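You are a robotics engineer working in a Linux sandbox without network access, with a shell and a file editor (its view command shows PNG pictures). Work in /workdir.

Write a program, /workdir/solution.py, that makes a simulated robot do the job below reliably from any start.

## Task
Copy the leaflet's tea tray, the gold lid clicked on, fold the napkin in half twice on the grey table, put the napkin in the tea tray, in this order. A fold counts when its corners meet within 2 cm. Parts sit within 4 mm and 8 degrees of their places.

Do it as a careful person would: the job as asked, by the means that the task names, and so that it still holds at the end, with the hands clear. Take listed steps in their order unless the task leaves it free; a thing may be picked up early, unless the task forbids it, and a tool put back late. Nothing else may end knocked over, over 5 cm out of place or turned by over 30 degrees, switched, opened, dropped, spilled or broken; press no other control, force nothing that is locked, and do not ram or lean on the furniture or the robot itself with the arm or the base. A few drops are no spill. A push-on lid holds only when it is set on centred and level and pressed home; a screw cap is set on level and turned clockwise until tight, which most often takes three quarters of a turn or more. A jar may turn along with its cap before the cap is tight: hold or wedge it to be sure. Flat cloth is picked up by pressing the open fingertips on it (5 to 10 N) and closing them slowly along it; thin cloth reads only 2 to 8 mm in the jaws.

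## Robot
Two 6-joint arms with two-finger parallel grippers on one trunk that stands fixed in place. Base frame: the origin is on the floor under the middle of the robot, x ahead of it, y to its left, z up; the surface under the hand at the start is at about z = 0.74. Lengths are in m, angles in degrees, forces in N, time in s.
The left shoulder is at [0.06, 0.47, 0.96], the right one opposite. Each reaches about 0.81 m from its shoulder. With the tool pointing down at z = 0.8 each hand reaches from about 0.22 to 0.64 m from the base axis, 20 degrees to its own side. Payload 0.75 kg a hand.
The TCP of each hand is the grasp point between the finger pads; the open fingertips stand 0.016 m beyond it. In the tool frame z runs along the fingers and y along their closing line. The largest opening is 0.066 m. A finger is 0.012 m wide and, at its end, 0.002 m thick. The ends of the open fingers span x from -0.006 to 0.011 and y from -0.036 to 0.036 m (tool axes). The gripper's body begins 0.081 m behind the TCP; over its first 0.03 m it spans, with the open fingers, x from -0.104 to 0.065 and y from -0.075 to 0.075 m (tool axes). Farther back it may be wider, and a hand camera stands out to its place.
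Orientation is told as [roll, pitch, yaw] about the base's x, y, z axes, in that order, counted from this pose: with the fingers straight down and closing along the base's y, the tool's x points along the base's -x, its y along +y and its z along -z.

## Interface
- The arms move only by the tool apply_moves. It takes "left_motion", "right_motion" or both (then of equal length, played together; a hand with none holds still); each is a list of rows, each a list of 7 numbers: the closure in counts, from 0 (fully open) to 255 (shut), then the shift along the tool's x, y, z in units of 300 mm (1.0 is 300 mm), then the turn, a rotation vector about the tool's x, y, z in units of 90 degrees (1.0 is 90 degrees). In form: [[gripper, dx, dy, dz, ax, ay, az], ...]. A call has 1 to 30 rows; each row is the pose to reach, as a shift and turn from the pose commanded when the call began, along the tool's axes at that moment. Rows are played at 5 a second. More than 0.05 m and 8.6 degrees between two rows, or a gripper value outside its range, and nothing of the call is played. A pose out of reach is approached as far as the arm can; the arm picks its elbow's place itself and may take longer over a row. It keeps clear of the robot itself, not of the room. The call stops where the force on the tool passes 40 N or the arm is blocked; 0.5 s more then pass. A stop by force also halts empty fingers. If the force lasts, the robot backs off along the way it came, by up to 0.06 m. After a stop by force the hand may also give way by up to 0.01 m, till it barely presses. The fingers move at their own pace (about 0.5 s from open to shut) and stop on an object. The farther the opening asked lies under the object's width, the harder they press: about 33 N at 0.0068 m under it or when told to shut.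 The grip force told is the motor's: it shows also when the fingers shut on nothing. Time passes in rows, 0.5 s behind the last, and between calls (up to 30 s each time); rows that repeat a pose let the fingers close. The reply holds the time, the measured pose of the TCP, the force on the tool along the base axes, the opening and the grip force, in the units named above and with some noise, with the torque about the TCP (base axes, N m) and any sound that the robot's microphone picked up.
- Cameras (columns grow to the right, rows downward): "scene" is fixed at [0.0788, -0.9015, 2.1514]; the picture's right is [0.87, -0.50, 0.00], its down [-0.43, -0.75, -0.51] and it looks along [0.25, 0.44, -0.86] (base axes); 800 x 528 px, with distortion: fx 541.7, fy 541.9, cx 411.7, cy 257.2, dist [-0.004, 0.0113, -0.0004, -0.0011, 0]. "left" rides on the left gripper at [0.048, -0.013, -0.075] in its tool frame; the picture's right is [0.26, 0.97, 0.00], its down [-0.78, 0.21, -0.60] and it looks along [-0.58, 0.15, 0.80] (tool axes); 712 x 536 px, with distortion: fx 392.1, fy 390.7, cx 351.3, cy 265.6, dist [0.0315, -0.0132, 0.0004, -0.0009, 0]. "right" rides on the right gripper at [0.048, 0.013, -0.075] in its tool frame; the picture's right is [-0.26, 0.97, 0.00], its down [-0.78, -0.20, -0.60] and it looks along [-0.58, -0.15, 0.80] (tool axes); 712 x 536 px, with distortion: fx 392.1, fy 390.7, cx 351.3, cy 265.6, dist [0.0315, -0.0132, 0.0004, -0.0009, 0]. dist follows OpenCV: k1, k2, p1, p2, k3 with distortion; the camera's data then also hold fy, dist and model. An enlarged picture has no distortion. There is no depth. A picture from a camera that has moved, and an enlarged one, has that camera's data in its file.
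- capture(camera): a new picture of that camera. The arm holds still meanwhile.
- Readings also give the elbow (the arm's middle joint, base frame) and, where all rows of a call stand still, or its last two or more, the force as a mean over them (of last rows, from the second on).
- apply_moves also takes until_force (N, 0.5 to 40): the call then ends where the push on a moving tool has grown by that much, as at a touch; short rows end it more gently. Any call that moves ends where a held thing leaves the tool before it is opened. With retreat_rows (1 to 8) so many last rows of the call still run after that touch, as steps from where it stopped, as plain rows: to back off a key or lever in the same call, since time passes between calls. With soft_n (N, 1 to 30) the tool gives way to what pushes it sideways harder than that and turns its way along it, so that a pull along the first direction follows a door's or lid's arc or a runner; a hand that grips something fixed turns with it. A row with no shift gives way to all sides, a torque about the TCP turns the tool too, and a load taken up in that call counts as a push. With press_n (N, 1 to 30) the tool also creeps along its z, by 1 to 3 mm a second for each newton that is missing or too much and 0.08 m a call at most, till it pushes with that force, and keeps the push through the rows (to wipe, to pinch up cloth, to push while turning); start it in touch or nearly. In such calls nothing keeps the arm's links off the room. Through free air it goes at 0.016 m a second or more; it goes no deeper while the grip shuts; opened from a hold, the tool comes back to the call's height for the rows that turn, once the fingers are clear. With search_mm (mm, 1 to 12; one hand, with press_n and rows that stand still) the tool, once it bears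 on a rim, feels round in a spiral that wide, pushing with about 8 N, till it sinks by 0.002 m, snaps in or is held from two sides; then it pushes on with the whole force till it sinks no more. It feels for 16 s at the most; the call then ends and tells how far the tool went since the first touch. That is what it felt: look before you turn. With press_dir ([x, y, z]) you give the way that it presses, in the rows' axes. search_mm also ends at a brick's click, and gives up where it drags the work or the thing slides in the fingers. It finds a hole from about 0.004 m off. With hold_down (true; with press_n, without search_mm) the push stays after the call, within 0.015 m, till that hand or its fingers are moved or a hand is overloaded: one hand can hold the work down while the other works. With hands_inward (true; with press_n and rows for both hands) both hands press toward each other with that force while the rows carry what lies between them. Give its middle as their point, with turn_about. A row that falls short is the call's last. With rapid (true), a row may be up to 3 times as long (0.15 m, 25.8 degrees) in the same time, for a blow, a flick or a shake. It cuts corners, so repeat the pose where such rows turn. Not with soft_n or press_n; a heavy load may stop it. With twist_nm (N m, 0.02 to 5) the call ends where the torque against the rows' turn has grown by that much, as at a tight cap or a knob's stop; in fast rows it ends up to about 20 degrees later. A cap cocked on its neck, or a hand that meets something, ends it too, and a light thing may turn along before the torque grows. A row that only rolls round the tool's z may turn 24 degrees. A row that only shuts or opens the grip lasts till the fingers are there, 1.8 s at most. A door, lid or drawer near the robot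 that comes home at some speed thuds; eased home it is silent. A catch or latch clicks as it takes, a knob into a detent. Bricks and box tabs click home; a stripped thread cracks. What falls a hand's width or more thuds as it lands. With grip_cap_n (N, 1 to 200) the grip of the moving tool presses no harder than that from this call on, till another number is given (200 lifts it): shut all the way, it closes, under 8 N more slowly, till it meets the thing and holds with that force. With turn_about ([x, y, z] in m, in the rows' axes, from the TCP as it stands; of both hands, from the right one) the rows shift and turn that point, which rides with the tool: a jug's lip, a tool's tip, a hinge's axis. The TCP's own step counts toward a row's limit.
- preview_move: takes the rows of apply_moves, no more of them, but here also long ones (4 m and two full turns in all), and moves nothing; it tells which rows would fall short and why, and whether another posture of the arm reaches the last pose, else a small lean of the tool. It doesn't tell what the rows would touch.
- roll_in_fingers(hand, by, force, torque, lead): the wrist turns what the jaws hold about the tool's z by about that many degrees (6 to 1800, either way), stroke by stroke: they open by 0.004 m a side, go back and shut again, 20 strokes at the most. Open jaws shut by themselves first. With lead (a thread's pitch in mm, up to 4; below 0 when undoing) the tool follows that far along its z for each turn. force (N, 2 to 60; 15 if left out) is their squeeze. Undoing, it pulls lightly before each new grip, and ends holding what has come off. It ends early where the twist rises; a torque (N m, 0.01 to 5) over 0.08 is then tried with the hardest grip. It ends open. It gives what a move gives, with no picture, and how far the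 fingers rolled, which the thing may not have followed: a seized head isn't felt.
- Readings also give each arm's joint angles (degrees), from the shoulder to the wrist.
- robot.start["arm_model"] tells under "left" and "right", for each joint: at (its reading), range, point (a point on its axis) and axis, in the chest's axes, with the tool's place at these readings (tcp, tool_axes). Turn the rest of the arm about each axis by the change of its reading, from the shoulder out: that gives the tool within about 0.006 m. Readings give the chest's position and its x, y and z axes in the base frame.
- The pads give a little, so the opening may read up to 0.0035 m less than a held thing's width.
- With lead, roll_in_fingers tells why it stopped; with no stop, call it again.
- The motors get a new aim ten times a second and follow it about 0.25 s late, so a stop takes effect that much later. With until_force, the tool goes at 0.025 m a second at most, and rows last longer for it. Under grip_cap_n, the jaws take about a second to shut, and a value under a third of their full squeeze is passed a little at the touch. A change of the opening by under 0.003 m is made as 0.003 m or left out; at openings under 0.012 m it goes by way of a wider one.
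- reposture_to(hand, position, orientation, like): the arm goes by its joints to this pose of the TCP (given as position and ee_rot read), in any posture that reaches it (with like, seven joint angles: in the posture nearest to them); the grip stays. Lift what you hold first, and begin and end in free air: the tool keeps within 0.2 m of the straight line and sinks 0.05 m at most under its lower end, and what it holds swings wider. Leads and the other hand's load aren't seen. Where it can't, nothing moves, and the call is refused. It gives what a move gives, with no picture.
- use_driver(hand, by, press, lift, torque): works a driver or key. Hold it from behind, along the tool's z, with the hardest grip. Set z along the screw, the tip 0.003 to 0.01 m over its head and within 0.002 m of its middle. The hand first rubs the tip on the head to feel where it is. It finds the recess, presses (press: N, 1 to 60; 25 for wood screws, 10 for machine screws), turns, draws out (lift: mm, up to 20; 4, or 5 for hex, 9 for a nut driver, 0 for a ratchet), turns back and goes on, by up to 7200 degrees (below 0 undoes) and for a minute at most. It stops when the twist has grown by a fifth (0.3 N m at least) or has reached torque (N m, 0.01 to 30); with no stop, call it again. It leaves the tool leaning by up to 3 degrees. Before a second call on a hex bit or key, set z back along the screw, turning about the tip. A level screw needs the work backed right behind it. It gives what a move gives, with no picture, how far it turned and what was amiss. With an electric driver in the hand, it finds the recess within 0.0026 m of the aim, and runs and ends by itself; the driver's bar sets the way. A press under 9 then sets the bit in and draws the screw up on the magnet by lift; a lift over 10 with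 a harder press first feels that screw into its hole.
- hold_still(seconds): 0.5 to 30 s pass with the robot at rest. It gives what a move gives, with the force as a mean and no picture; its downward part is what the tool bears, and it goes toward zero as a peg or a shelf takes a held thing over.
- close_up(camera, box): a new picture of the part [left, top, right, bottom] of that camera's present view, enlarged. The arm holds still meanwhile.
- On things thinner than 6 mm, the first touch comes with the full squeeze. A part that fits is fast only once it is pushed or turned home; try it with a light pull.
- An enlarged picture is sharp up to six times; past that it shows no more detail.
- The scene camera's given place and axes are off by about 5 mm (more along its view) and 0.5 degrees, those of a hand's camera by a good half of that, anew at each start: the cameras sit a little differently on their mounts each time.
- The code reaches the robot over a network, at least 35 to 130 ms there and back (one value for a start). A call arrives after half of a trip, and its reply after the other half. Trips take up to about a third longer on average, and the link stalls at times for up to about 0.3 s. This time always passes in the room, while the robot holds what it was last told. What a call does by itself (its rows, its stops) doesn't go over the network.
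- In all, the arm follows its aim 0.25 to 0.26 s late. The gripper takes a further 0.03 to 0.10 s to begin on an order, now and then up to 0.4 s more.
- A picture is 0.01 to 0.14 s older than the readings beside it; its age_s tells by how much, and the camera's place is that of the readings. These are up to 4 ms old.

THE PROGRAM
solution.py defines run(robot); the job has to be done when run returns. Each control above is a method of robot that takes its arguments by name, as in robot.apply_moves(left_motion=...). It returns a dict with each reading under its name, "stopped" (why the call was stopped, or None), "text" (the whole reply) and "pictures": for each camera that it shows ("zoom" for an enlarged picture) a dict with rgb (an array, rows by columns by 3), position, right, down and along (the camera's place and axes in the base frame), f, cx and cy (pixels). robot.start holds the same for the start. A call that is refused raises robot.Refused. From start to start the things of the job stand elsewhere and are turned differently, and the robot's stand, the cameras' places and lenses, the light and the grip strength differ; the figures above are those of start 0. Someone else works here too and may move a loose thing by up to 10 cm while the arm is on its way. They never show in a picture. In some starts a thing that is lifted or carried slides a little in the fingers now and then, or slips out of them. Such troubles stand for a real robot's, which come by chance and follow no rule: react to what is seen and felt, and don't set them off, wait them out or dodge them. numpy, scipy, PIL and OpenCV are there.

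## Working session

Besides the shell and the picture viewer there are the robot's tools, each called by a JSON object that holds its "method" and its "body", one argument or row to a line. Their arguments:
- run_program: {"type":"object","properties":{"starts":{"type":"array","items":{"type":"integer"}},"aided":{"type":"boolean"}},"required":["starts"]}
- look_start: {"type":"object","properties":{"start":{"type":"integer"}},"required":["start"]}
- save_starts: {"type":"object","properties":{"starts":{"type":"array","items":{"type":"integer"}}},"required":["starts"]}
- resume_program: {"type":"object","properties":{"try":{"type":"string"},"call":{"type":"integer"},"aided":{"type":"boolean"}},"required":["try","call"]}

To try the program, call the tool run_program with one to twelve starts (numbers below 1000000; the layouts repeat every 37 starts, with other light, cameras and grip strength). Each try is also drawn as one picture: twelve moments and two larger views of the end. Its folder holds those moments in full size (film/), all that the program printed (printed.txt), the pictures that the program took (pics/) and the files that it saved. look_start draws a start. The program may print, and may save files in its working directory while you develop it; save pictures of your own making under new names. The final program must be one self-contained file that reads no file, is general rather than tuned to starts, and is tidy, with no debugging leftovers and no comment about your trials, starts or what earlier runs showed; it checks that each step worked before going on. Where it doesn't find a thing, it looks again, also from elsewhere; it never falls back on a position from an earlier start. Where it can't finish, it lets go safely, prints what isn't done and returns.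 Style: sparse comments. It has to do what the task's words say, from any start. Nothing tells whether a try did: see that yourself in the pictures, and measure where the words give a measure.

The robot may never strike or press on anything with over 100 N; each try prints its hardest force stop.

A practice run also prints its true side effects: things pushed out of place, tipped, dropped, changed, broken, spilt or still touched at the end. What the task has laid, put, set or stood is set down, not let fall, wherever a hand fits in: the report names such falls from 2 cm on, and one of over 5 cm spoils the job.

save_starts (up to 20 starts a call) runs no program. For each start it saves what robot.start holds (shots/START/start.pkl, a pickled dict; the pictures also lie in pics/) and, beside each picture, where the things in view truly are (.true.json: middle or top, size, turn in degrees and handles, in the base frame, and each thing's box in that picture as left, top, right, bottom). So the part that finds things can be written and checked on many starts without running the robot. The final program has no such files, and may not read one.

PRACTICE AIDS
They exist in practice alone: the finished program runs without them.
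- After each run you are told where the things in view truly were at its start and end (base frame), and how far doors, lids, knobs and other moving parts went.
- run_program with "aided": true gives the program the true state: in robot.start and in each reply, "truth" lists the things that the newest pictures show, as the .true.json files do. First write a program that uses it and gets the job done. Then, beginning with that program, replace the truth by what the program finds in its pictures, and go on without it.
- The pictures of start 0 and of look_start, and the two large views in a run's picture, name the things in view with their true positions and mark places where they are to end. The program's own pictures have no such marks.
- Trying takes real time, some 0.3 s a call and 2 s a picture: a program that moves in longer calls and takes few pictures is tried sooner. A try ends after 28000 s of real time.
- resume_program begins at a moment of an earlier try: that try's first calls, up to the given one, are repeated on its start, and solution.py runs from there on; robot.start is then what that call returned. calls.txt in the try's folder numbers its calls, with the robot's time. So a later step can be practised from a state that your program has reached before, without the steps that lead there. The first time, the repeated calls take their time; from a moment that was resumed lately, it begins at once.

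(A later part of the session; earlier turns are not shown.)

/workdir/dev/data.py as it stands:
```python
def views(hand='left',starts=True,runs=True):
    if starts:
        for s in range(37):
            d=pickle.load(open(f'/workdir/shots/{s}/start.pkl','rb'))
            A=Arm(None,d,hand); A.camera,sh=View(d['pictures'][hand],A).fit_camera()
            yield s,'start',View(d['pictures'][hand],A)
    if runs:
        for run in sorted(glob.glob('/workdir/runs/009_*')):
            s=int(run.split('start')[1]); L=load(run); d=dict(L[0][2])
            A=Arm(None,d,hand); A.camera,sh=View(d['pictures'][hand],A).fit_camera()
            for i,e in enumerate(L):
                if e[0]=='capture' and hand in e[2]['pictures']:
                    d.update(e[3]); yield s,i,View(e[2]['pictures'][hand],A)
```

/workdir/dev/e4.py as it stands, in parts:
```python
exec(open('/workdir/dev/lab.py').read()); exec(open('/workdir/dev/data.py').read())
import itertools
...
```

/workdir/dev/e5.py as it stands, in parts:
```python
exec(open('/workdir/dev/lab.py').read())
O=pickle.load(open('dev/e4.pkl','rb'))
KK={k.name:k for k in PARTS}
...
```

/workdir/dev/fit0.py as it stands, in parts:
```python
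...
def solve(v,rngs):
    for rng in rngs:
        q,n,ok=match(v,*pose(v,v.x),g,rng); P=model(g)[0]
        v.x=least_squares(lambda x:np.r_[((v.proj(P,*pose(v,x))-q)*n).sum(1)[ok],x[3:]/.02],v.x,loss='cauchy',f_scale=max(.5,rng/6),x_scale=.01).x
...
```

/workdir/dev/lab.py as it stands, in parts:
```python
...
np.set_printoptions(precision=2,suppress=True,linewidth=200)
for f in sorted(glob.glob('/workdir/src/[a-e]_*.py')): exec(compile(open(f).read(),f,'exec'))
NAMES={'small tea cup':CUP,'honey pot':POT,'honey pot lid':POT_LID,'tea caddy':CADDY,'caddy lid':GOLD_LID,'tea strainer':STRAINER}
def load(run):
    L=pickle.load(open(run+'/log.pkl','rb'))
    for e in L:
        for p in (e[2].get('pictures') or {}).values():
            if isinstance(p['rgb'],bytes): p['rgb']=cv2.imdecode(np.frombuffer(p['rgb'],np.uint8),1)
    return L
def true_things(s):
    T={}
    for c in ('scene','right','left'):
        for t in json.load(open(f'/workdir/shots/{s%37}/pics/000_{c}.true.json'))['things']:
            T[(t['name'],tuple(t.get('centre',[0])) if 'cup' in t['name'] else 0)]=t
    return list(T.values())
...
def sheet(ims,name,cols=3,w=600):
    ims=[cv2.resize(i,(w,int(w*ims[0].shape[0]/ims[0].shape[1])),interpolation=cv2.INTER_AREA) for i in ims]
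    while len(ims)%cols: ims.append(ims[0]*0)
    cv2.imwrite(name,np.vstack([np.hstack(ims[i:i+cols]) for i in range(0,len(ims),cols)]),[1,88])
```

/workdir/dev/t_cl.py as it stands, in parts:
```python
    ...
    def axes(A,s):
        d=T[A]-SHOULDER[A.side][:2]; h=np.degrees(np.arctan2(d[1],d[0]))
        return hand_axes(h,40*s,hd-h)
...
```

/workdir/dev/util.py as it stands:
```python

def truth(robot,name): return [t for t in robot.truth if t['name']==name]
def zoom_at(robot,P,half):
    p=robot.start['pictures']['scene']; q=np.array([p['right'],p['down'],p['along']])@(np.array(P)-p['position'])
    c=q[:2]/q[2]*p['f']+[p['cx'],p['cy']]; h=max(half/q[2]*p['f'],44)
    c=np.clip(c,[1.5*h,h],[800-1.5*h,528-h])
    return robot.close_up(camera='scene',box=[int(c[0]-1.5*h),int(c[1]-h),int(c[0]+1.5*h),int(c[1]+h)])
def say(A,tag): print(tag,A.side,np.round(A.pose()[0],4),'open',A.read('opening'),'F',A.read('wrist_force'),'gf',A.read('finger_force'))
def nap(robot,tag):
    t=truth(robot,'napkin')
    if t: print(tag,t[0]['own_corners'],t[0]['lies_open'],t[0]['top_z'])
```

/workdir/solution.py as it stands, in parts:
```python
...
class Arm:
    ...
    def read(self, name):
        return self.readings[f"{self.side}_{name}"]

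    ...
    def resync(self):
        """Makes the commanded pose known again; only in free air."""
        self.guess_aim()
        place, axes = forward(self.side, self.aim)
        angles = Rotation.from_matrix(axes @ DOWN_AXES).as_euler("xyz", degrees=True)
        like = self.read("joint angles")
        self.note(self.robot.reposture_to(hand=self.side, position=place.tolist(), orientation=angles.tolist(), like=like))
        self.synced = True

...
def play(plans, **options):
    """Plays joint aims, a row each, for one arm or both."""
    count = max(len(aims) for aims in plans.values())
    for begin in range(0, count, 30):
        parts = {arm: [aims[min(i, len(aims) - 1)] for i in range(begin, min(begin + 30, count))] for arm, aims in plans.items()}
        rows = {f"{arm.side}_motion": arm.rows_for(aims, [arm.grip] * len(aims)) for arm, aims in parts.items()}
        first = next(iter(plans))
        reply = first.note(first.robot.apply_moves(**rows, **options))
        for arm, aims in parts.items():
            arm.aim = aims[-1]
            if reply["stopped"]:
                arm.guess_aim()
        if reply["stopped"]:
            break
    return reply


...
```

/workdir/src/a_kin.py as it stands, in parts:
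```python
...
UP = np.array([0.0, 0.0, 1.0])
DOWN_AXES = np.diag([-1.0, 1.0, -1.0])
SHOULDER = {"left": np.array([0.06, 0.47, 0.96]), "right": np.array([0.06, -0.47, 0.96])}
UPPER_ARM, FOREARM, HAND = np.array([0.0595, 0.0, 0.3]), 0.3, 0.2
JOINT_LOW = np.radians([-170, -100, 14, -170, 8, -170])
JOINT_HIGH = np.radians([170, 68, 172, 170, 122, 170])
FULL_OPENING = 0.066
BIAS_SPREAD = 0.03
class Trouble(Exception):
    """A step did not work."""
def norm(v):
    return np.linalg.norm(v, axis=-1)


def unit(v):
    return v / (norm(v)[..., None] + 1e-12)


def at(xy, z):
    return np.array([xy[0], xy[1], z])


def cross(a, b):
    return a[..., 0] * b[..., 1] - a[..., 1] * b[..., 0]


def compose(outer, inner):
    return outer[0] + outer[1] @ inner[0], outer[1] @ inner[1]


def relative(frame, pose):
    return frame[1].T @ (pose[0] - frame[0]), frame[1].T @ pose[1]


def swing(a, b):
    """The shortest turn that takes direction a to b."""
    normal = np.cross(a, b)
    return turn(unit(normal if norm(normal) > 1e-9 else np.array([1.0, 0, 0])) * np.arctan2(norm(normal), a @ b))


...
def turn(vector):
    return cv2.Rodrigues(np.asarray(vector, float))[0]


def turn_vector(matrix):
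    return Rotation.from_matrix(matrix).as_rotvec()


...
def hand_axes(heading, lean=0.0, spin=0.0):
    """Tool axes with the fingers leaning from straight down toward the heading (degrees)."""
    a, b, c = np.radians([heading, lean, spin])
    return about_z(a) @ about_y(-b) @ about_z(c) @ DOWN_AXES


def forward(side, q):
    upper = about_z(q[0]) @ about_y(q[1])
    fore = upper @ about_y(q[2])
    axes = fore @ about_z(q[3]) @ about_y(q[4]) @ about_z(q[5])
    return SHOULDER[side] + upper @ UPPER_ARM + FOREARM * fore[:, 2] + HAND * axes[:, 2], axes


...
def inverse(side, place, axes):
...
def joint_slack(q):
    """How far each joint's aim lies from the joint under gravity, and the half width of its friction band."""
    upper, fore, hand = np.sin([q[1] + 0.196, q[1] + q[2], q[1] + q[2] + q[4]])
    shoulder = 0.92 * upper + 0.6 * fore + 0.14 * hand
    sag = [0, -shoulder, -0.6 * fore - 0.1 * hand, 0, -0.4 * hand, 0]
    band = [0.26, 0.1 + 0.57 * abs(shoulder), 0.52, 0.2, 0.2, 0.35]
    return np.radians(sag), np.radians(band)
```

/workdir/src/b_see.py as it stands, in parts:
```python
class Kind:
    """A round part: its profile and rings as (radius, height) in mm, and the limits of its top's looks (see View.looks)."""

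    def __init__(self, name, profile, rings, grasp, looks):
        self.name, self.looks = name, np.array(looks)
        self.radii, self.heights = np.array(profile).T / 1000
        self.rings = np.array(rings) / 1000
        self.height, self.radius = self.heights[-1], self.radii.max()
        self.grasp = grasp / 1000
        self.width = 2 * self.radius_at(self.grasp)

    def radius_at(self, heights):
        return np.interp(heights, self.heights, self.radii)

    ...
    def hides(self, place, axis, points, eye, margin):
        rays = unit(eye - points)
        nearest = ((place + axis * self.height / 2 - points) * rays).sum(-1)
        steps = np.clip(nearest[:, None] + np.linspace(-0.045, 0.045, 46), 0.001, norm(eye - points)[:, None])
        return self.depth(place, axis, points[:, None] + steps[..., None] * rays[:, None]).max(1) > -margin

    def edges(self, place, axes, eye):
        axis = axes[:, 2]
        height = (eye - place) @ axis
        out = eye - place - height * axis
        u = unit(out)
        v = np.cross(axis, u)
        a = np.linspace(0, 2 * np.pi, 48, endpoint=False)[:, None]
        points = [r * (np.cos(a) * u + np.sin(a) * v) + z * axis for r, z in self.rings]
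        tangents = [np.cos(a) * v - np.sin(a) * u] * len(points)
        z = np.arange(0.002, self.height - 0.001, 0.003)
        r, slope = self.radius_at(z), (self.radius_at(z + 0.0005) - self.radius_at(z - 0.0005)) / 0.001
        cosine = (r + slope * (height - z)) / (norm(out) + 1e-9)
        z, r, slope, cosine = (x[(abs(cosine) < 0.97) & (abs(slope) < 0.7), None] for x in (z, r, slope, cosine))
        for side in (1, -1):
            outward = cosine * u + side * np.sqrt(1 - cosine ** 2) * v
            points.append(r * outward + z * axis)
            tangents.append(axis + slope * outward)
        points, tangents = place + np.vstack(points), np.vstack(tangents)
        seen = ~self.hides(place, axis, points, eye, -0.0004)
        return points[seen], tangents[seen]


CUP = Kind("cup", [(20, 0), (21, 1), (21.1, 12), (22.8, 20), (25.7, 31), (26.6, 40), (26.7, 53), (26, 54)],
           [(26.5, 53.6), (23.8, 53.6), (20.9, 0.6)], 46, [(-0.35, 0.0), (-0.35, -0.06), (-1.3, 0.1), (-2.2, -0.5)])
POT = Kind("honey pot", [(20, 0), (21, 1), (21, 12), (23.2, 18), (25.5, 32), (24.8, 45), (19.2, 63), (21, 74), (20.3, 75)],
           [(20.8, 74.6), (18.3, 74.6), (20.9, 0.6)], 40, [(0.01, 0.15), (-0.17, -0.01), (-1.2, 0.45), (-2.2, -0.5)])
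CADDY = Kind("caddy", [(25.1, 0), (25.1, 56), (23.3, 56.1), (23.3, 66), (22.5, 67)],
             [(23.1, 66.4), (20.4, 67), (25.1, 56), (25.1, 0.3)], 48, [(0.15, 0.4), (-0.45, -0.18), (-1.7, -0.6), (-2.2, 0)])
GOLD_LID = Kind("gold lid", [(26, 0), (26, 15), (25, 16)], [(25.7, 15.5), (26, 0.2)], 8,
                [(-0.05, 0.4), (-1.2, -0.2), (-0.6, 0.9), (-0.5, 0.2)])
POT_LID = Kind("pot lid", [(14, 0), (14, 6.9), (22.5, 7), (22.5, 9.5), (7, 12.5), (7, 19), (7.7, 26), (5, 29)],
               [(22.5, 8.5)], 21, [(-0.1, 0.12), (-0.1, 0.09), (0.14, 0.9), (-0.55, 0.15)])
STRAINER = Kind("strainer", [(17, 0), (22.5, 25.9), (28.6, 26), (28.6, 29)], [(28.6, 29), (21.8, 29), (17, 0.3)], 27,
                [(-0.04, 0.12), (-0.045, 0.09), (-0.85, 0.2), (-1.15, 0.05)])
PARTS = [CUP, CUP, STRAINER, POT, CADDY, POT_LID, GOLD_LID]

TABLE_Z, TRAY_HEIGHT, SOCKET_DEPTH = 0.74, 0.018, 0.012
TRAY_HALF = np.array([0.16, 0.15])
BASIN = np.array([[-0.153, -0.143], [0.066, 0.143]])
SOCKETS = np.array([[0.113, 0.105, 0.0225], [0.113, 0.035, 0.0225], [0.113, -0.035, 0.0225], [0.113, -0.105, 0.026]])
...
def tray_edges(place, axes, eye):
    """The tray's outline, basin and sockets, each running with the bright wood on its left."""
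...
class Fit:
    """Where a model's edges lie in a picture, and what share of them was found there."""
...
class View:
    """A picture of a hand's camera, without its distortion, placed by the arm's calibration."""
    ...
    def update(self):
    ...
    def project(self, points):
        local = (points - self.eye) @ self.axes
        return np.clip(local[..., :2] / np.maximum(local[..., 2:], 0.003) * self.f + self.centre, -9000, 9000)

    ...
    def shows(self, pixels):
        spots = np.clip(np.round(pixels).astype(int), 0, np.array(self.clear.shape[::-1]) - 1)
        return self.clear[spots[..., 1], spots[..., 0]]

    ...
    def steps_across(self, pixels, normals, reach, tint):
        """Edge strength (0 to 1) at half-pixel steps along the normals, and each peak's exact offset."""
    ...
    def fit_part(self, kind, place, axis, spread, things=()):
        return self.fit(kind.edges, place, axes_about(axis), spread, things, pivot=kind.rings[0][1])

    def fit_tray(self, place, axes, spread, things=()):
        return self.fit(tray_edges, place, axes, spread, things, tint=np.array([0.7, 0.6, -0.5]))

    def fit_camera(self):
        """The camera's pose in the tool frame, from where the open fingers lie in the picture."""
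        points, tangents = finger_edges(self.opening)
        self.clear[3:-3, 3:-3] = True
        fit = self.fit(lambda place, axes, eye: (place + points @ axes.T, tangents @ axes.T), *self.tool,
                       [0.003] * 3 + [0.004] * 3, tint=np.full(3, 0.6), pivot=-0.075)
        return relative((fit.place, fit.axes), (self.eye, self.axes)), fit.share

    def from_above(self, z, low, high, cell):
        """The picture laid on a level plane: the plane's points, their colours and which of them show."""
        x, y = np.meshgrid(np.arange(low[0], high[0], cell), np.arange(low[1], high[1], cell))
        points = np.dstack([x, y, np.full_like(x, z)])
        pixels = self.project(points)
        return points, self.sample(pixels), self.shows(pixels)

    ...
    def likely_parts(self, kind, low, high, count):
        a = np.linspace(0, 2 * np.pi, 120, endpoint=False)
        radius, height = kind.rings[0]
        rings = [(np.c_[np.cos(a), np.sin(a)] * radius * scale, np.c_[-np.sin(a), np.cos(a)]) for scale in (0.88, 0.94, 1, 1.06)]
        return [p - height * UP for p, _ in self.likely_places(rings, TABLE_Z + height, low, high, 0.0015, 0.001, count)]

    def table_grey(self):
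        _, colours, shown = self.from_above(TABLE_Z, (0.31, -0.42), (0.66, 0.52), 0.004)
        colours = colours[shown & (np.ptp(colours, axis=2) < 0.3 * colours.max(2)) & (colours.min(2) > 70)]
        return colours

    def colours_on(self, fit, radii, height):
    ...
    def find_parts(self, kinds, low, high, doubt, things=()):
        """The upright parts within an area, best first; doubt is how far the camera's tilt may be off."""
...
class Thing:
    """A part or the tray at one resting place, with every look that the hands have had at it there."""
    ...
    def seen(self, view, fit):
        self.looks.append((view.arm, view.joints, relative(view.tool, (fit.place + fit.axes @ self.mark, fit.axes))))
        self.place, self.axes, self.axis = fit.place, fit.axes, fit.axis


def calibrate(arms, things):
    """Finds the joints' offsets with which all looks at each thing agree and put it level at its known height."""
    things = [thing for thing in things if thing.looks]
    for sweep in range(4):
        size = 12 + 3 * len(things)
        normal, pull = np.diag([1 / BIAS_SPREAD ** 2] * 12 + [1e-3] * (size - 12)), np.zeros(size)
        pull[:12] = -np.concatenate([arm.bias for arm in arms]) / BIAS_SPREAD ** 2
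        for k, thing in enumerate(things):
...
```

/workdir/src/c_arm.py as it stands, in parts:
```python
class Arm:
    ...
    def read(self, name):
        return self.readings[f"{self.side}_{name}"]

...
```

```bash
cd /workdir && cat > dev/e6.py <<'EOF'
exec(open('/workdir/dev/lab.py').read()); exec(open('/workdir/dev/data.py').read())
O=pickle.load(open('dev/e4.pkl','rb')); KK={k.name:k for k in PARTS}; X={}
for s,(parts,tr,lc,rc,lb,rb) in O.items():
    def res(x):
        r=[]
        for name,q,looks in parts:
            for j,l in looks:
                p,R=forward('left',j+x[:6]); t=(p+x[6:]*.2,R); p,_=compose(t,l); e=compose(t,lc)[0]; m=p-q-[0,0,KK[name].rings[0][1]]; d=norm(p-e); ray=(p-e)/d
                a=m@ray; r.append(np.r_[(m-a*ray)/(.0005+.002*d),a/(.04*d)])
        return np.r_[np.concatenate(r),x/.04]
    X[s]=least_squares(res,np.zeros(9),loss='soft_l1').x; print(s,X[s][6:]*200)
tiles={k:[] for k in KK}
for s,i,v in views('left',False):
    v.arm.bias=X[s][:6]; v.update()
    for name,q,_ in O[s][0]:
        k=KK[name]; q=q-X[s][6:]*.2; top=q+k.rings[0][1]*UP; d=norm(top-v.eye)
        if d>.24 or s==12: continue
        f=v.fit_part(k,q,UP,[.0007,.0007,.0001,.001,.001,0])
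        if f.in_view<.85: continue
        c=v.project(q+UP*k.height*.6); h=v.f*.048/d
        M=np.array([[230/h,0,230-c[0]*230/h],[0,230/h,230-c[1]*230/h]]); im=cv2.warpAffine(v.rgb[:,:,::-1].astype(np.uint8),M,(460,460),flags=cv2.INTER_CUBIC)
        for u in v.project(k.edges(f.place,f.axes,v.eye)[0])@M[:,:2].T+M[:,2]: cv2.circle(im,(int(u[0]*8),int(u[1]*8)),9,(255,0,0),-1,cv2.LINE_AA,3)
        tiles[name].append((np.degrees(np.arccos(unit(v.eye-top)[2])),im))
ims=[]
for k,t in tiles.items():
    t.sort(key=lambda x:x[0]); print(k,[int(a) for a,_ in t]); ims+=[t[0][1],t[-1][1]]
sheet(ims,'dev/n006.jpg',4,460)
pickle.dump(X,open('dev/e6.pkl','wb'))
EOF
python dev/e6.py
```

```text
12 [ 3.49 -0.23 -2.74]
15 [ 5.33 -0.23 -2.68]
16 [-3.71  0.76 -1.73]
18 [ 4.02  1.18 -0.46]
2 [-1.29  1.58 -2.32]
26 [ 1.93  1.22 -0.3 ]
7 [-4.17 -0.98 -1.67]
9 [-9.12  0.52 -1.78]
cup [20, 21, 21, 21, 21, 22, 22, 23, 23, 23, 23, 23, 23, 53]
strainer []Traceback (most recent call last):
  File "/workdir/dev/e6.py", line 26, in <module>
    t.sort(key=lambda x:x[0]); print(k,[int(a) for a,_ in t]); ims+=[t[0][1],t[-1][1]]
                                                                     ~^^^
IndexError: list index out of range
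```

View /workdir/dev/n006.jpg

```text
The path /workdir/dev/n006.jpg does not exist. Please provide a valid path.
```

```bash
cd /workdir && sed -i 's/if d>.24 or s==12: continue/if d>.26 or (s==12 and k is not STRAINER): continue/; s/f.in_view<.85/f.in_view<.75/' dev/e6.py && python dev/e6.py | tail -6
```

```text
cup [20, 21, 21, 21, 21, 22, 22, 23, 23, 23, 23, 23, 23, 53, 57, 57, 59]
strainer [18, 49]
honey pot [21, 22, 22, 25, 28, 39, 51, 54, 55, 55]
caddy [22, 22, 23, 23, 24, 28, 51, 52, 52, 62]
pot lid [16, 16, 17, 17, 17, 17, 47]
gold lid [17, 17, 17, 17, 18, 18, 29, 36, 38, 42]
```

View /workdir/dev/n006.jpg

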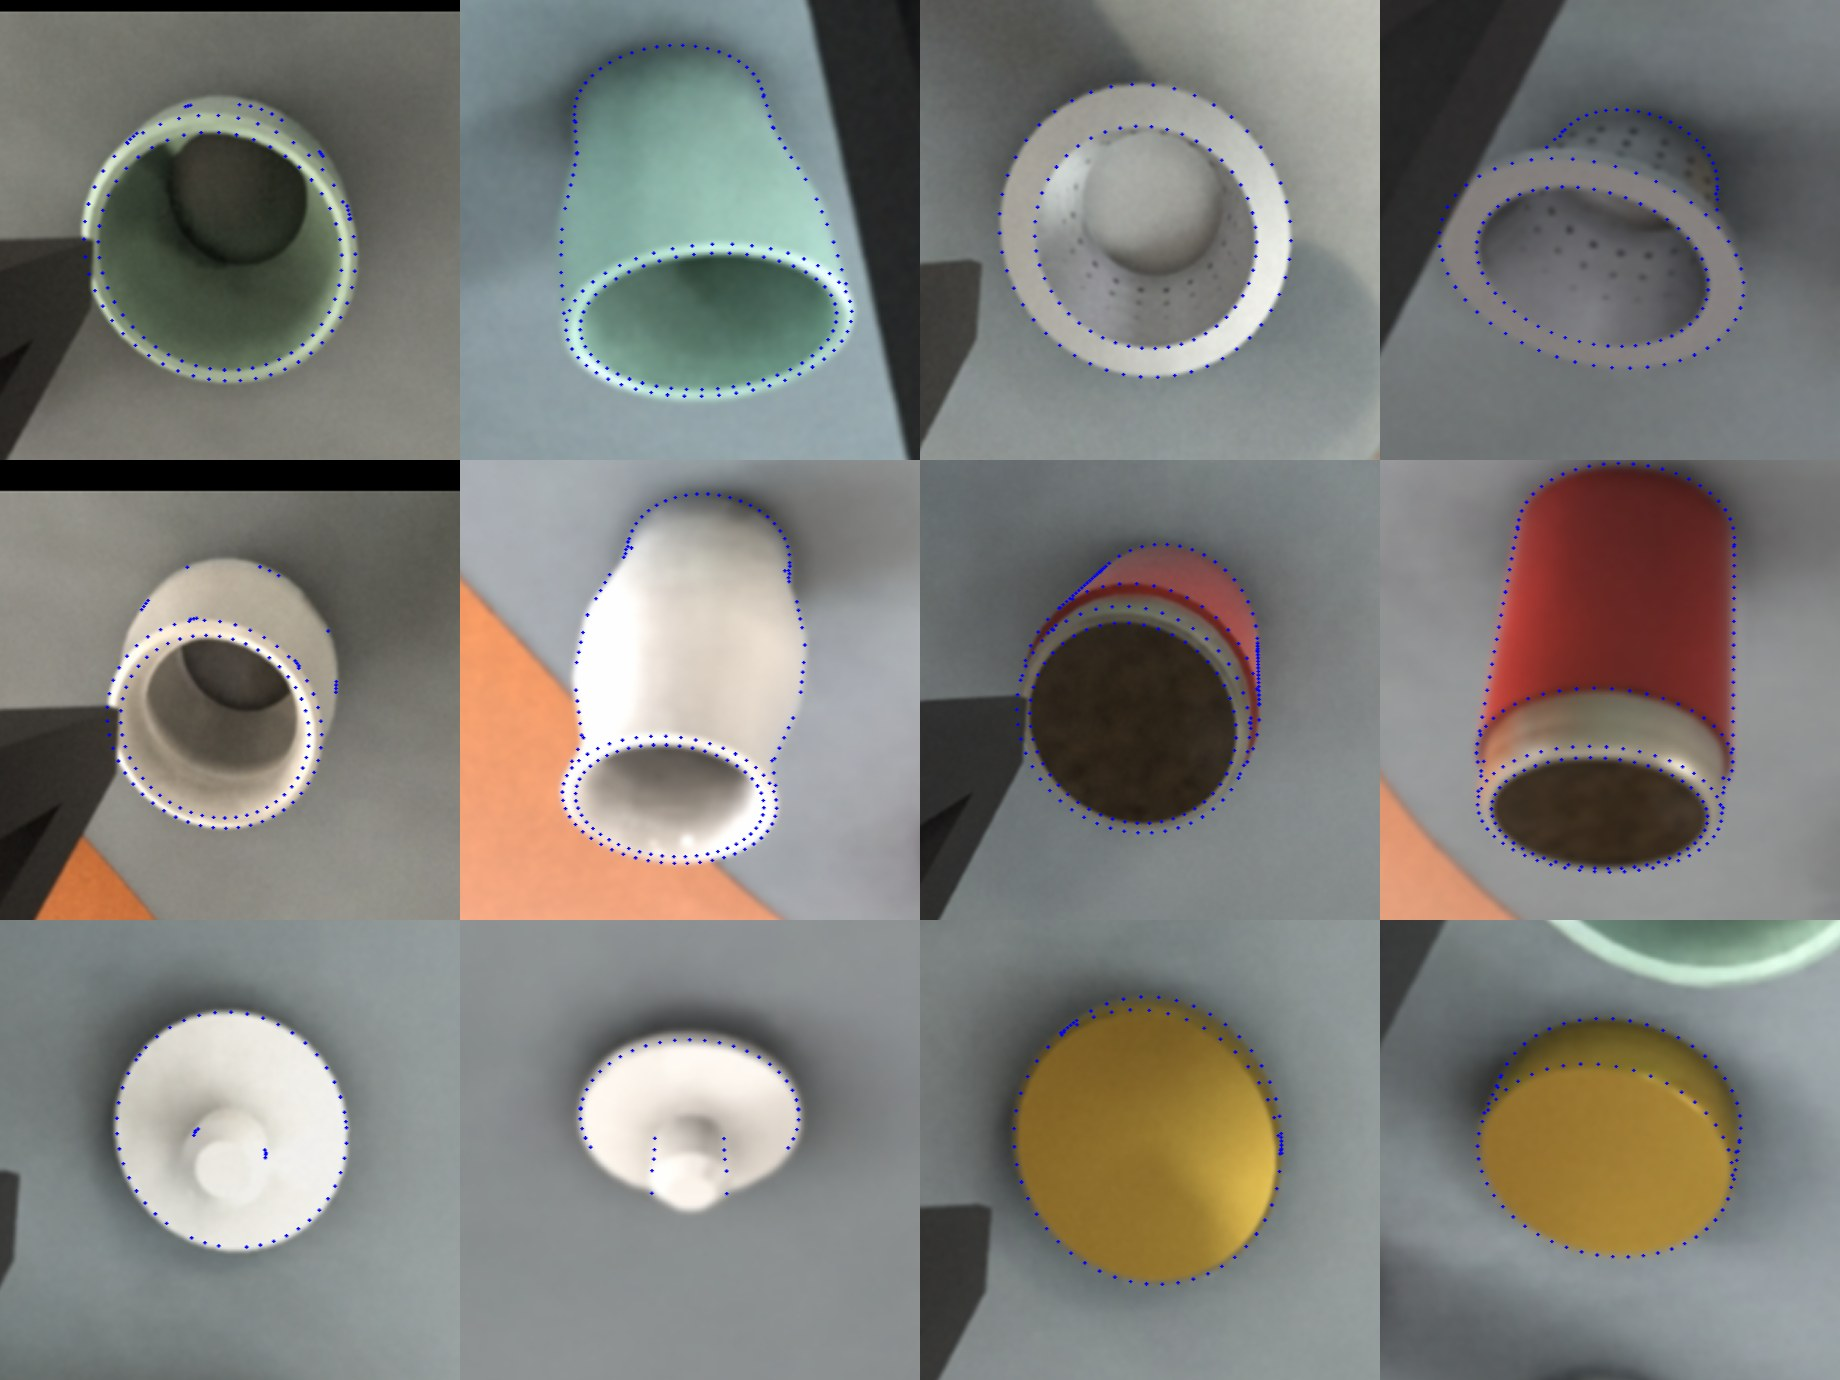

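```bash
cd /workdir && python - <<'EOF'
s=open('/workdir/src/b_see.py').read()
s=s.replace('''        z = np.arange(0.002, self.height - 0.001, 0.003)
        r, slope = self.radius_at(z), (self.radius_at(z + 0.0005) - self.radius_at(z - 0.0005)) / 0.001
        cosine = (r + slope * (height - z)) / (norm(out) + 1e-9)
        z, r, slope, cosine = (x[(abs(cosine) < 0.97) & (abs(slope) < 0.7), None] for x in (z, r, slope, cosine))
''','''        z = np.arange(0.003, self.height - 0.003, 0.0002)
        r, slope = self.radius_at(z), (self.radius_at(z + 0.002) - self.radius_at(z - 0.002)) / 0.004
        cosine = np.clip((r + slope * (height - z)) / (norm(out) + 1e-9), -1, 1)
        run = np.cumsum(np.hypot(r * np.gradient(np.arccos(cosine)), 0.0002 * norm(unit(eye - place) @ axes[:, :2]))) // 0.003
        keep = (np.diff(run, prepend=0) > 0) & (abs(cosine) < 1) & (abs(slope) < 0.42)
        z, r, slope, cosine = (x[keep, None] for x in (z, r, slope, cosine))
''')
s=s.replace("points = [r * (np.cos(a) * u + np.sin(a) * v) + z * axis for r, z in self.rings]","points = [r * (np.cos(a) * u + np.sin(a) * v) + (z - sag * np.cos(a)) * axis for r, z, sag in self.rings]")
s=s.replace("[(26.5, 53.6), (23.8, 53.6), (20.9, 0.6)]","[(26.8, 53.6, 0), (24.0, 53.6, 0), (20.9, 0.6, 0)]")
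s=s.replace("[(20.8, 74.6), (18.3, 74.6), (20.9, 0.6)]","[(20.8, 74.6, 0), (18.3, 74.6, 0), (20.9, 0.6, 0)]")
s=s.replace("[(23.1, 66.4), (20.4, 67), (25.1, 56), (25.1, 0.3)]","[(23.1, 66.4, 0), (20.4, 67, 0), (25.1, 56, 0), (25.1, 0.3, 0)]")
s=s.replace("[(25.7, 15.5), (26, 0.2)]","[(25.3, 15.8, 0), (26, 0.2, 0)]")
s=s.replace("[(22.5, 8.5)]","[(22.5, 8.3, 1.2)]")
s=s.replace("[(28.6, 29), (21.8, 29), (17, 0.3)]","[(28.6, 29, 0), (21.8, 29, 0), (17, 0.3, 0)]")
s=s.replace("radius, height = kind.rings[0]","radius, height, _ = kind.rings[0]")
s=s.replace("self.hides(place, axis, points, eye, -0.0004)","self.hides(place, axis, points, eye, -0.0007)")
open('/workdir/src/b_see.py','w').write(s)
EOF
cat > dev/e7.py <<'EOF'
exec(open('/workdir/dev/lab.py').read()); exec(open('/workdir/dev/data.py').read())
O=pickle.load(open('dev/e4.pkl','rb')); KK={k.name:k for k in PARTS}; X=pickle.load(open('dev/e6.pkl','rb'))
D={k:[] for k in KK}
for s,i,v in views('left',False):
    v.arm.bias=X[s][:6]; v.update()
    for name,q,_ in O[s][0]:
        k=KK[name]; q=q-X[s][6:]*.2; d=norm(q+k.rings[0][1]*UP-v.eye)
        if d>(.3 if k is STRAINER else .24): continue
        f=v.fit_part(k,q,UP,[.001,.001,.0001,.001,.001,0])
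        if f.in_view>.6 and f.share>.5: D[name].append((v,f.place))
def misses(v,P,T,mask):
    px=v.project(P); n=unit(v.project(P+1e-4*T)-px)[:,::-1]*[1,-1]; st,ex=v.steps_across(px,n,3,None)
    b=np.arange(len(P)),np.argmax(st*np.exp(-(np.arange(-6,7)/5)**2),1)
    return px,n,st[b]*mask*v.shows(px),np.clip(ex[b],-4,4)
for name,k in KK.items():
    nr=len(k.rings); npf=len(k.radii)
    for it in range(4):
        N=3*nr+npf; H=np.zeros((N,N)); g=np.zeros(N); res=[]
        for j,(v,p) in enumerate(D[name]):
            f=v.fit_part(k,p,UP,[.0007,.0007,.0001,.001,.001,0]); P,T=k.edges(f.place,f.axes,v.eye); px,n,w,m=misses(v,P,T,1)
            o=P-f.place; rad=unit(o*[1,1,0]); r=norm(o[:,:2]); u=unit((v.eye-f.place)*[1,1,0]); ca=rad@u
            J=lambda d:((v.project(P+1e-5*d)-px)*n).sum(1)/1e-5
            Jr,Jz=J(rad),J(UP); A=np.zeros((len(P),N)); ring=abs(T[:,2])<.1
            which=np.argmin([np.hypot(r-a,o[:,2]-b+c*ca) for a,b,c in k.rings],0)
            for i in range(nr):
                mk=ring&(which==i); A[:,3*i]=Jr*mk; A[:,3*i+1]=Jz*mk; A[:,3*i+2]=-Jz*mk*ca
            for i in range(npf): A[:,3*nr+i]=Jr*~ring*np.interp(o[:,2],k.heights,np.eye(npf)[i])
            B=np.c_[J(np.eye(3)[0]),J(np.eye(3)[1]),Jz]; w=.15*w/(1+(m/.8)**2)
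            Bi=np.linalg.inv(B.T*w@B+np.diag([1/.001**2,1/.001**2,1/.0005**2])); C=A.T*w@B
            H+=A.T*w@A-C@Bi@C.T; g+=A.T@(w*m)-C@Bi@(B.T@(w*m)); res.append(f.share)
        d=np.linalg.solve(H+np.diag(np.r_[np.tile([1/.0005**2,1/.00015**2,1/.0004**2],nr),[1/.0004**2]*npf]),g)
        k.rings=k.rings+d[:3*nr].reshape(-1,3); k.radii=k.radii+d[3*nr:]
        if it in(0,3): print(name,len(res),'share %.3f'%np.mean(res),end=' ')
    print('\n ',[(round(float(a*1000),1),round(float(b*1000),1)) for a,b in zip(k.radii,k.heights)],[tuple(round(float(x*1000),1) for x in r) for r in k.rings])
EOF
python dev/e7.py
```

```text
cup 19 share 0.681 cup 19 share 0.872 
  [(20.0, 0.0), (21.0, 1.0), (21.6, 12.0), (23.3, 20.0), (26.7, 31.0), (27.0, 40.0), (26.9, 53.0), (26.0, 54.0)] [(27.0, 53.5, -0.0), (23.8, 53.6, 0.1), (21.1, 0.7, -0.6)]
strainer 6 share 0.745 strainer 6 share 0.816 
  [(16.9, 0.0), (22.5, 25.9), (28.6, 26.0), (28.6, 29.0)] [(28.4, 28.9, 0.0), (21.6, 29.0, -0.0), (16.0, 0.3, -0.3)]
honey pot 12 share 0.585 honey pot 12 share 0.676 
  [(20.0, 0.0), (20.9, 1.0), (21.2, 12.0), (22.7, 18.0), (25.8, 32.0), (25.1, 45.0), (19.5, 63.0), (20.7, 74.0), (20.3, 75.0)] [(20.9, 74.3, 0.1), (17.8, 74.7, 0.6), (20.5, 0.7, -0.4)]
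caddy 10 share 0.692 caddy 10 share 0.753 
  [(25.1, 0.0), (24.9, 56.0), (23.3, 56.1), (23.3, 66.0), (22.5, 67.0)] [(23.0, 66.0, -0.6), (20.4, 67.2, 0.3), (24.9, 56.0, 0.3), (24.9, 0.4, -0.6)]
pot lid 8 share 0.746 pot lid 8 share 0.839 
  [(14.0, 0.0), (14.0, 6.9), (22.5, 7.0), (22.5, 9.5), (7.1, 12.5), (7.5, 19.0), (7.9, 26.0), (5.0, 29.0)] [(22.8, 8.4, 0.5)]
gold lid 10 share 0.752 gold lid 10 share 0.836 
  [(26.0, 0.0), (25.9, 15.0), (25.0, 16.0)] [(25.0, 15.8, -0.1), (25.8, 0.2, 0.2)]
```

```bash
cd /workdir && python - <<'EOF'
s=open('/workdir/src/b_see.py').read()
i=s.index("CUP = Kind(");j=s.index("PARTS = [")
s=s[:i]+'''CUP = Kind("cup", [(20, 0), (21, 1), (21.5, 12), (23.3, 20), (26.6, 31), (27, 40), (26.9, 53), (26, 54)],
           [(27, 53.5, 0), (23.8, 53.6, 0.1), (21.1, 0.7, -0.4)],
           34, [(-0.35, 0), (-0.35, -0.06), (-1.3, 0.1), (-2.2, -0.5)])
POT = Kind("honey pot", [(20, 0), (20.9, 1), (21.2, 12), (22.7, 18), (25.8, 32), (25.1, 45), (19.5, 63), (20.7, 74), (20.3, 75)],
           [(20.9, 74.3, 0.1), (17.8, 74.7, 0.6), (20.5, 0.7, -0.4)],
           31, [(0.01, 0.15), (-0.17, -0.01), (-1.2, 0.45), (-2.2, -0.5)])
CADDY = Kind("caddy", [(25, 0), (25, 56), (23.3, 56.1), (23.3, 66), (22.5, 67)],
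             [(23, 66, -0.6), (20.4, 67.2, 0.3), (24.9, 56, 0.3), (24.9, 0.4, -0.4)],
             38, [(0.15, 0.4), (-0.45, -0.18), (-1.7, -0.6), (-2.2, 0)])
GOLD_LID = Kind("gold lid", [(26, 0), (25.9, 15), (25, 16)],
                [(25, 15.8, 0), (25.8, 0.2, 0.2)],
                4, [(-0.05, 0.4), (-1.2, -0.2), (-0.6, 0.9), (-0.5, 0.2)])
POT_LID = Kind("pot lid", [(14, 0), (14, 6.9), (22.5, 7), (22.5, 9.5), (7.1, 12.5), (7.5, 19), (7.9, 26), (5, 29)],
               [(22.8, 8.4, 0.5)],
               16, [(-0.1, 0.12), (-0.1, 0.09), (0.14, 0.9), (-0.55, 0.15)])
STRAINER = Kind("strainer", [(16.5, 0), (22.5, 25.9), (28.5, 26), (28.5, 29)],
                [(28.4, 28.9, 0), (21.6, 29, 0), (16, 0.3, -0.3)],
                21, [(-0.04, 0.12), (-0.045, 0.09), (-0.85, 0.2), (-1.15, 0.05)])
'''+s[j:]
s=s.replace('''    """A round part: its profile and rings as (radius, height) in mm, and the limits of its top's looks (see View.looks)."""''','''    """A round part. In mm: its profile (radius, height), its rings (radius, height, dip toward the eye) and the height
    of the fingertips on it. Then the limits of its top's looks, as View.looks gives them."""''')
s=s.replace("self.width = 2 * self.radius_at(self.grasp)","self.width = 2 * self.radius_at(self.grasp + np.arange(0, 0.012, 0.001)).max()")
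s=s.replace('''    def table_grey(self):
        _, colours, shown = self.from_above(TABLE_Z, (0.31, -0.42), (0.66, 0.52), 0.004)
        colours = colours[shown & (np.ptp(colours, axis=2) < 0.3 * colours.max(2)) & (colours.min(2) > 70)]
        return colours
''','''    def note_grey(self):
        """Keeps the table's colour, as this camera shows it."""
        _, colours, shown = self.from_above(TABLE_Z, (0.31, -0.42), (0.66, 0.52), 0.004)
        colours = colours[shown & (np.ptp(colours, axis=2) < 0.3 * colours.max(2)) & (colours.min(2) > 60)]
        if len(colours) > 900:
            self.arm.greys.append(np.median(colours, 0))
            self.arm.grey = np.median(self.arm.greys, 0)
''')
s=s.replace('''        self.place, self.axes, self.axis = fit.place, fit.axes, fit.axis


def calibrate''','''        self.place, self.axes, self.axis = fit.place, fit.axes, fit.axis

    def last_seen(self):
        """Its pose by the last look alone: right for that hand, near where it looked from."""
        arm, joints, local = self.looks[-1]
        place, axes = compose(forward(arm.side, joints + arm.bias), local)
        return place - (axes @ self.mark if self.kind is None else self.mark), axes


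def calibrate''')
open('/workdir/src/b_see.py','w').write(s)
EOF
cat > src/c_arm.py <<'EOF'


def hand_points(opening):
    """Points on the outside of the fingers, the camera and the gripper's body, in the tool frame."""
    points = []
    for s in (0, 0.006, 0.012, 0.02, 0.03, 0.04, 0.052, 0.065, 0.08):
        for x in np.linspace(-0.0012 - 0.36 * s, 0.0086 + 0.205 * s, 3):
            points += [(x, side * (opening / 2 + y), 0.015 - s) for side in (1, -1) for y in (0.1 * s, 0.0023 + 0.42 * s)]
    points += [(x, y, -0.07) for x in (0.035, 0.05, 0.065) for y in (-0.03, -0.01, 0.01, 0.03)]
    points += [(x, y, -0.081) for x in np.linspace(-0.104, 0.03, 7) for y in np.linspace(-0.075, 0.075, 7)]
    points += [(0.065, y, z) for y in np.linspace(-0.06, 0.06, 5) for z in (-0.081, -0.11, -0.14)]
    return np.array(points)


def body_points(kind):
    a, z = (g.ravel() for g in np.meshgrid(np.linspace(0, 2 * np.pi, 12, endpoint=False), np.linspace(0, kind.height, 4)))
    return np.c_[kind.radius * np.cos(a), kind.radius * np.sin(a), z]


class Arm:
    """One arm, moved in calibrated coordinates, with its joints' sag and friction fed forward."""

    STILL = np.radians([0.025, 0.025, 0.035, 0.08, 0.08, 0.25])

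    def __init__(self, robot, readings, side):
        self.robot, self.readings, self.side = robot, readings, side
        self.shoulder, self.outward = SHOULDER[side], 1 if side == "left" else -1
        s = self.outward
        sight = np.array([[0.256 * s, 0.967, 0], [-0.7755, 0.205 * s, -0.597], [-0.577, 0.153 * s, 0.802]]).T
        self.camera = np.array([0.048, -0.013 * s, -0.075]), turn(turn_vector(sight))
        self.bias = np.zeros(6)
        self.greys, self.grey = [], np.array([145.0, 150.0, 150.0])
        self.grip, self.held = 0.0, None
        self.aim, self.synced = None, False
        self.guess_aim()

    def read(self, name):
        return self.readings[f"{self.side}_{name}"]

    def joints(self):
        axes = Rotation.from_euler("xyz", self.read("ee_rot"), degrees=True).as_matrix() @ DOWN_AXES
        return inverse(self.side, np.array(self.read("position")), axes)

    def pose(self):
        return forward(self.side, self.joints() + self.bias)

    def bearing(self, place):
        return np.degrees(np.arctan2(place[1] - self.shoulder[1], place[0] - self.shoulder[0]))

    def span(self, place, axes):
        return norm(place - HAND * axes[:, 2] - self.shoulder)

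    def reaches(self, place, axes, margin=0.0):
        if self.span(place, axes) > REACH - margin:
            return False
        q = inverse(self.side, place, axes)
        return bool(np.all(q > JOINT_LOW + 8 * margin) and np.all(q < JOINT_HIGH - 8 * margin))

    def drawn_in(self, place, axes):
        """The pose, pulled toward the shoulder if it is out of reach."""
        wrist = place - HAND * axes[:, 2] - self.shoulder
        room = np.sqrt(max((REACH - 0.001) ** 2 - wrist[2] ** 2, 0))
        return place - at(unit(wrist[:2]), 0) * max(norm(wrist[:2]) - room, 0), axes

    def note(self, reply):
        self.readings.update(reply)
        return reply

    def look(self):
        view = View(self.robot.capture(camera=self.side)["pictures"][self.side], self)
        view.note_grey()
        return view

    def guess_aim(self):
        q = self.joints()
        self.aim, self.synced = q + joint_slack(q)[0], False

    def resync(self):
        """Makes the commanded pose known again; only in free air."""
        if self.synced:
            return
        self.guess_aim()
        place, axes = forward(self.side, self.aim)
        angles = Rotation.from_matrix(axes @ DOWN_AXES).as_euler("xyz", degrees=True)
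        try:
            self.note(self.robot.reposture_to(hand=self.side, position=place.tolist(), orientation=angles.tolist(),
                                              like=self.read("joint angles")))
            self.synced = True
        except self.robot.Refused:
            pass

    def line(self, stops, step=0.036, start=None):
        """Poses along straight lines through the stops, one a row, slowing down at each stop."""
        place, axes = start or self.pose()
        poses = []
        for i, (goal, goal_axes) in enumerate(stops):
            rotation = turn_vector(goal_axes @ axes.T)
            count = int(np.ceil(max(norm(goal - place) / step, np.degrees(norm(rotation)) / 6.5) + 1e-6))
            shares = np.arange(1, count + 1) / count
            if norm(goal - place) / count > (0.004 if i == len(stops) - 1 else 0.016):
                shares = np.r_[0.35 / count, shares[:-1], 1 - 0.4 / count, 1 - 0.1 / count, 1]
            poses += [self.drawn_in(place + s * (goal - place), turn(s * rotation) @ axes) for s in shares]
            place, axes = goal, goal_axes
        return poses

    def aims_for(self, poses, trim=False):
        q = self.joints()
        sag, band = joint_slack(q)
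        lead = self.aim - q - sag
        excess = (lead - np.clip(lead, -band, band)) * trim
        aims, anchor, lead = [], q, np.zeros(6)
        for place, axes in poses:
            goal = inverse(self.side, place, axes) - self.bias
            moving = abs(goal - anchor) > self.STILL
            lead = np.where(moving, np.sign(goal - anchor), lead)
            anchor = np.where(moving, goal, anchor)
            sag, band = joint_slack(goal)
            aims.append(goal + sag + band * lead + excess * (excess * lead > 0))
        return aims

    def row_for(self, aim):
        shift, axes = relative(forward(self.side, self.aim), forward(self.side, aim))
        return [self.grip, *(shift / 0.3).tolist(), *(turn_vector(axes) / (np.pi / 2)).tolist()]

    def move(self, *stops, step=0.036, **options):
        return play({self: self.aims_for(self.line(stops, step))}, **options)

    def settle(self, place, axes, within=0.0007, tries=4):
        for _ in range(tries):
            if norm(self.pose()[0] - place) < within and norm(turn_vector(axes @ self.pose()[1].T)) < 0.012:
                break
            play({self: self.aims_for(self.line([(place, axes)], 0.012), trim=True)})

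    def relax(self):
        """Stops pressing on whatever the hand touches."""
        q = self.joints()
        return play({self: [q + joint_slack(q)[0]]})

    def open_to(self, opening):
        self.grip = float(np.clip(255 * (1 - opening / FULL_OPENING), 0, 255))

    def set_opening(self, opening, **options):
        self.open_to(opening)
        return play({self: [self.aim]}, **options)

    def feel(self, rows, **options):
        """Plays rows under force control, after which the commanded pose is no longer known."""
        reply = self.note(self.robot.apply_moves(**{f"{self.side}_motion": rows}, **options))
        self.guess_aim()
        return reply


def play(plans, **options):
    """Plays joint aims, a row each, for one arm or both."""
    arms = list(plans)
    steps = [np.array([arm.aim for arm in arms])]
    for i in range(max(len(aims) for aims in plans.values())):
        last, aims = steps[-1], np.array([plans[arm][min(i, len(plans[arm]) - 1)] for arm in arms])
        changes = [relative(forward(arm.side, a), forward(arm.side, b)) for arm, a, b in zip(arms, last, aims)]
        count = 1 + int(max(abs(aims - last).max() / 0.3, *(max(norm(shift) / 0.047, norm(turn_vector(axes)) / 0.14) for shift, axes in changes)))
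        steps += [last + (aims - last) * (k + 1) / count for k in range(count)]
    for begin in range(1, len(steps), 30):
        part = steps[begin:begin + 30]
        rows = {f"{arm.side}_motion": [arm.row_for(aims[i]) for aims in part] for i, arm in enumerate(arms)}
        reply = arms[0].note(arms[0].robot.apply_moves(**rows, **options))
        for arm, aim in zip(arms, part[-1]):
            arm.aim = aim
            if reply["stopped"]:
                arm.guess_aim()
        if reply["stopped"]:
            break
    return reply
EOF
sed -i 's/^FULL_OPENING = 0.066/REACH, FULL_OPENING = 0.598, 0.066/' src/a_kin.py
cat > src/d_job.py <<'EOF'


PINCH = np.array([0.0035, 0.0, 0.015])
PARTS_AREA = (0.2, 0.0), (0.84, 0.66)


def clearance(points, things):
    """The least distance from points to the things, taken as cylinders."""
    least = 1.0
    for thing in things:
        offsets = points - thing.place
        z = offsets @ thing.axis
        out = np.sqrt(np.maximum((offsets ** 2).sum(-1) - z ** 2, 0)) - thing.kind.radius
        up = np.maximum(z - thing.kind.height, -z)
        least = min(least, np.where((out > 0) & (up > 0), np.hypot(out, up), np.maximum(out, up)).min())
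    return least


class Held:
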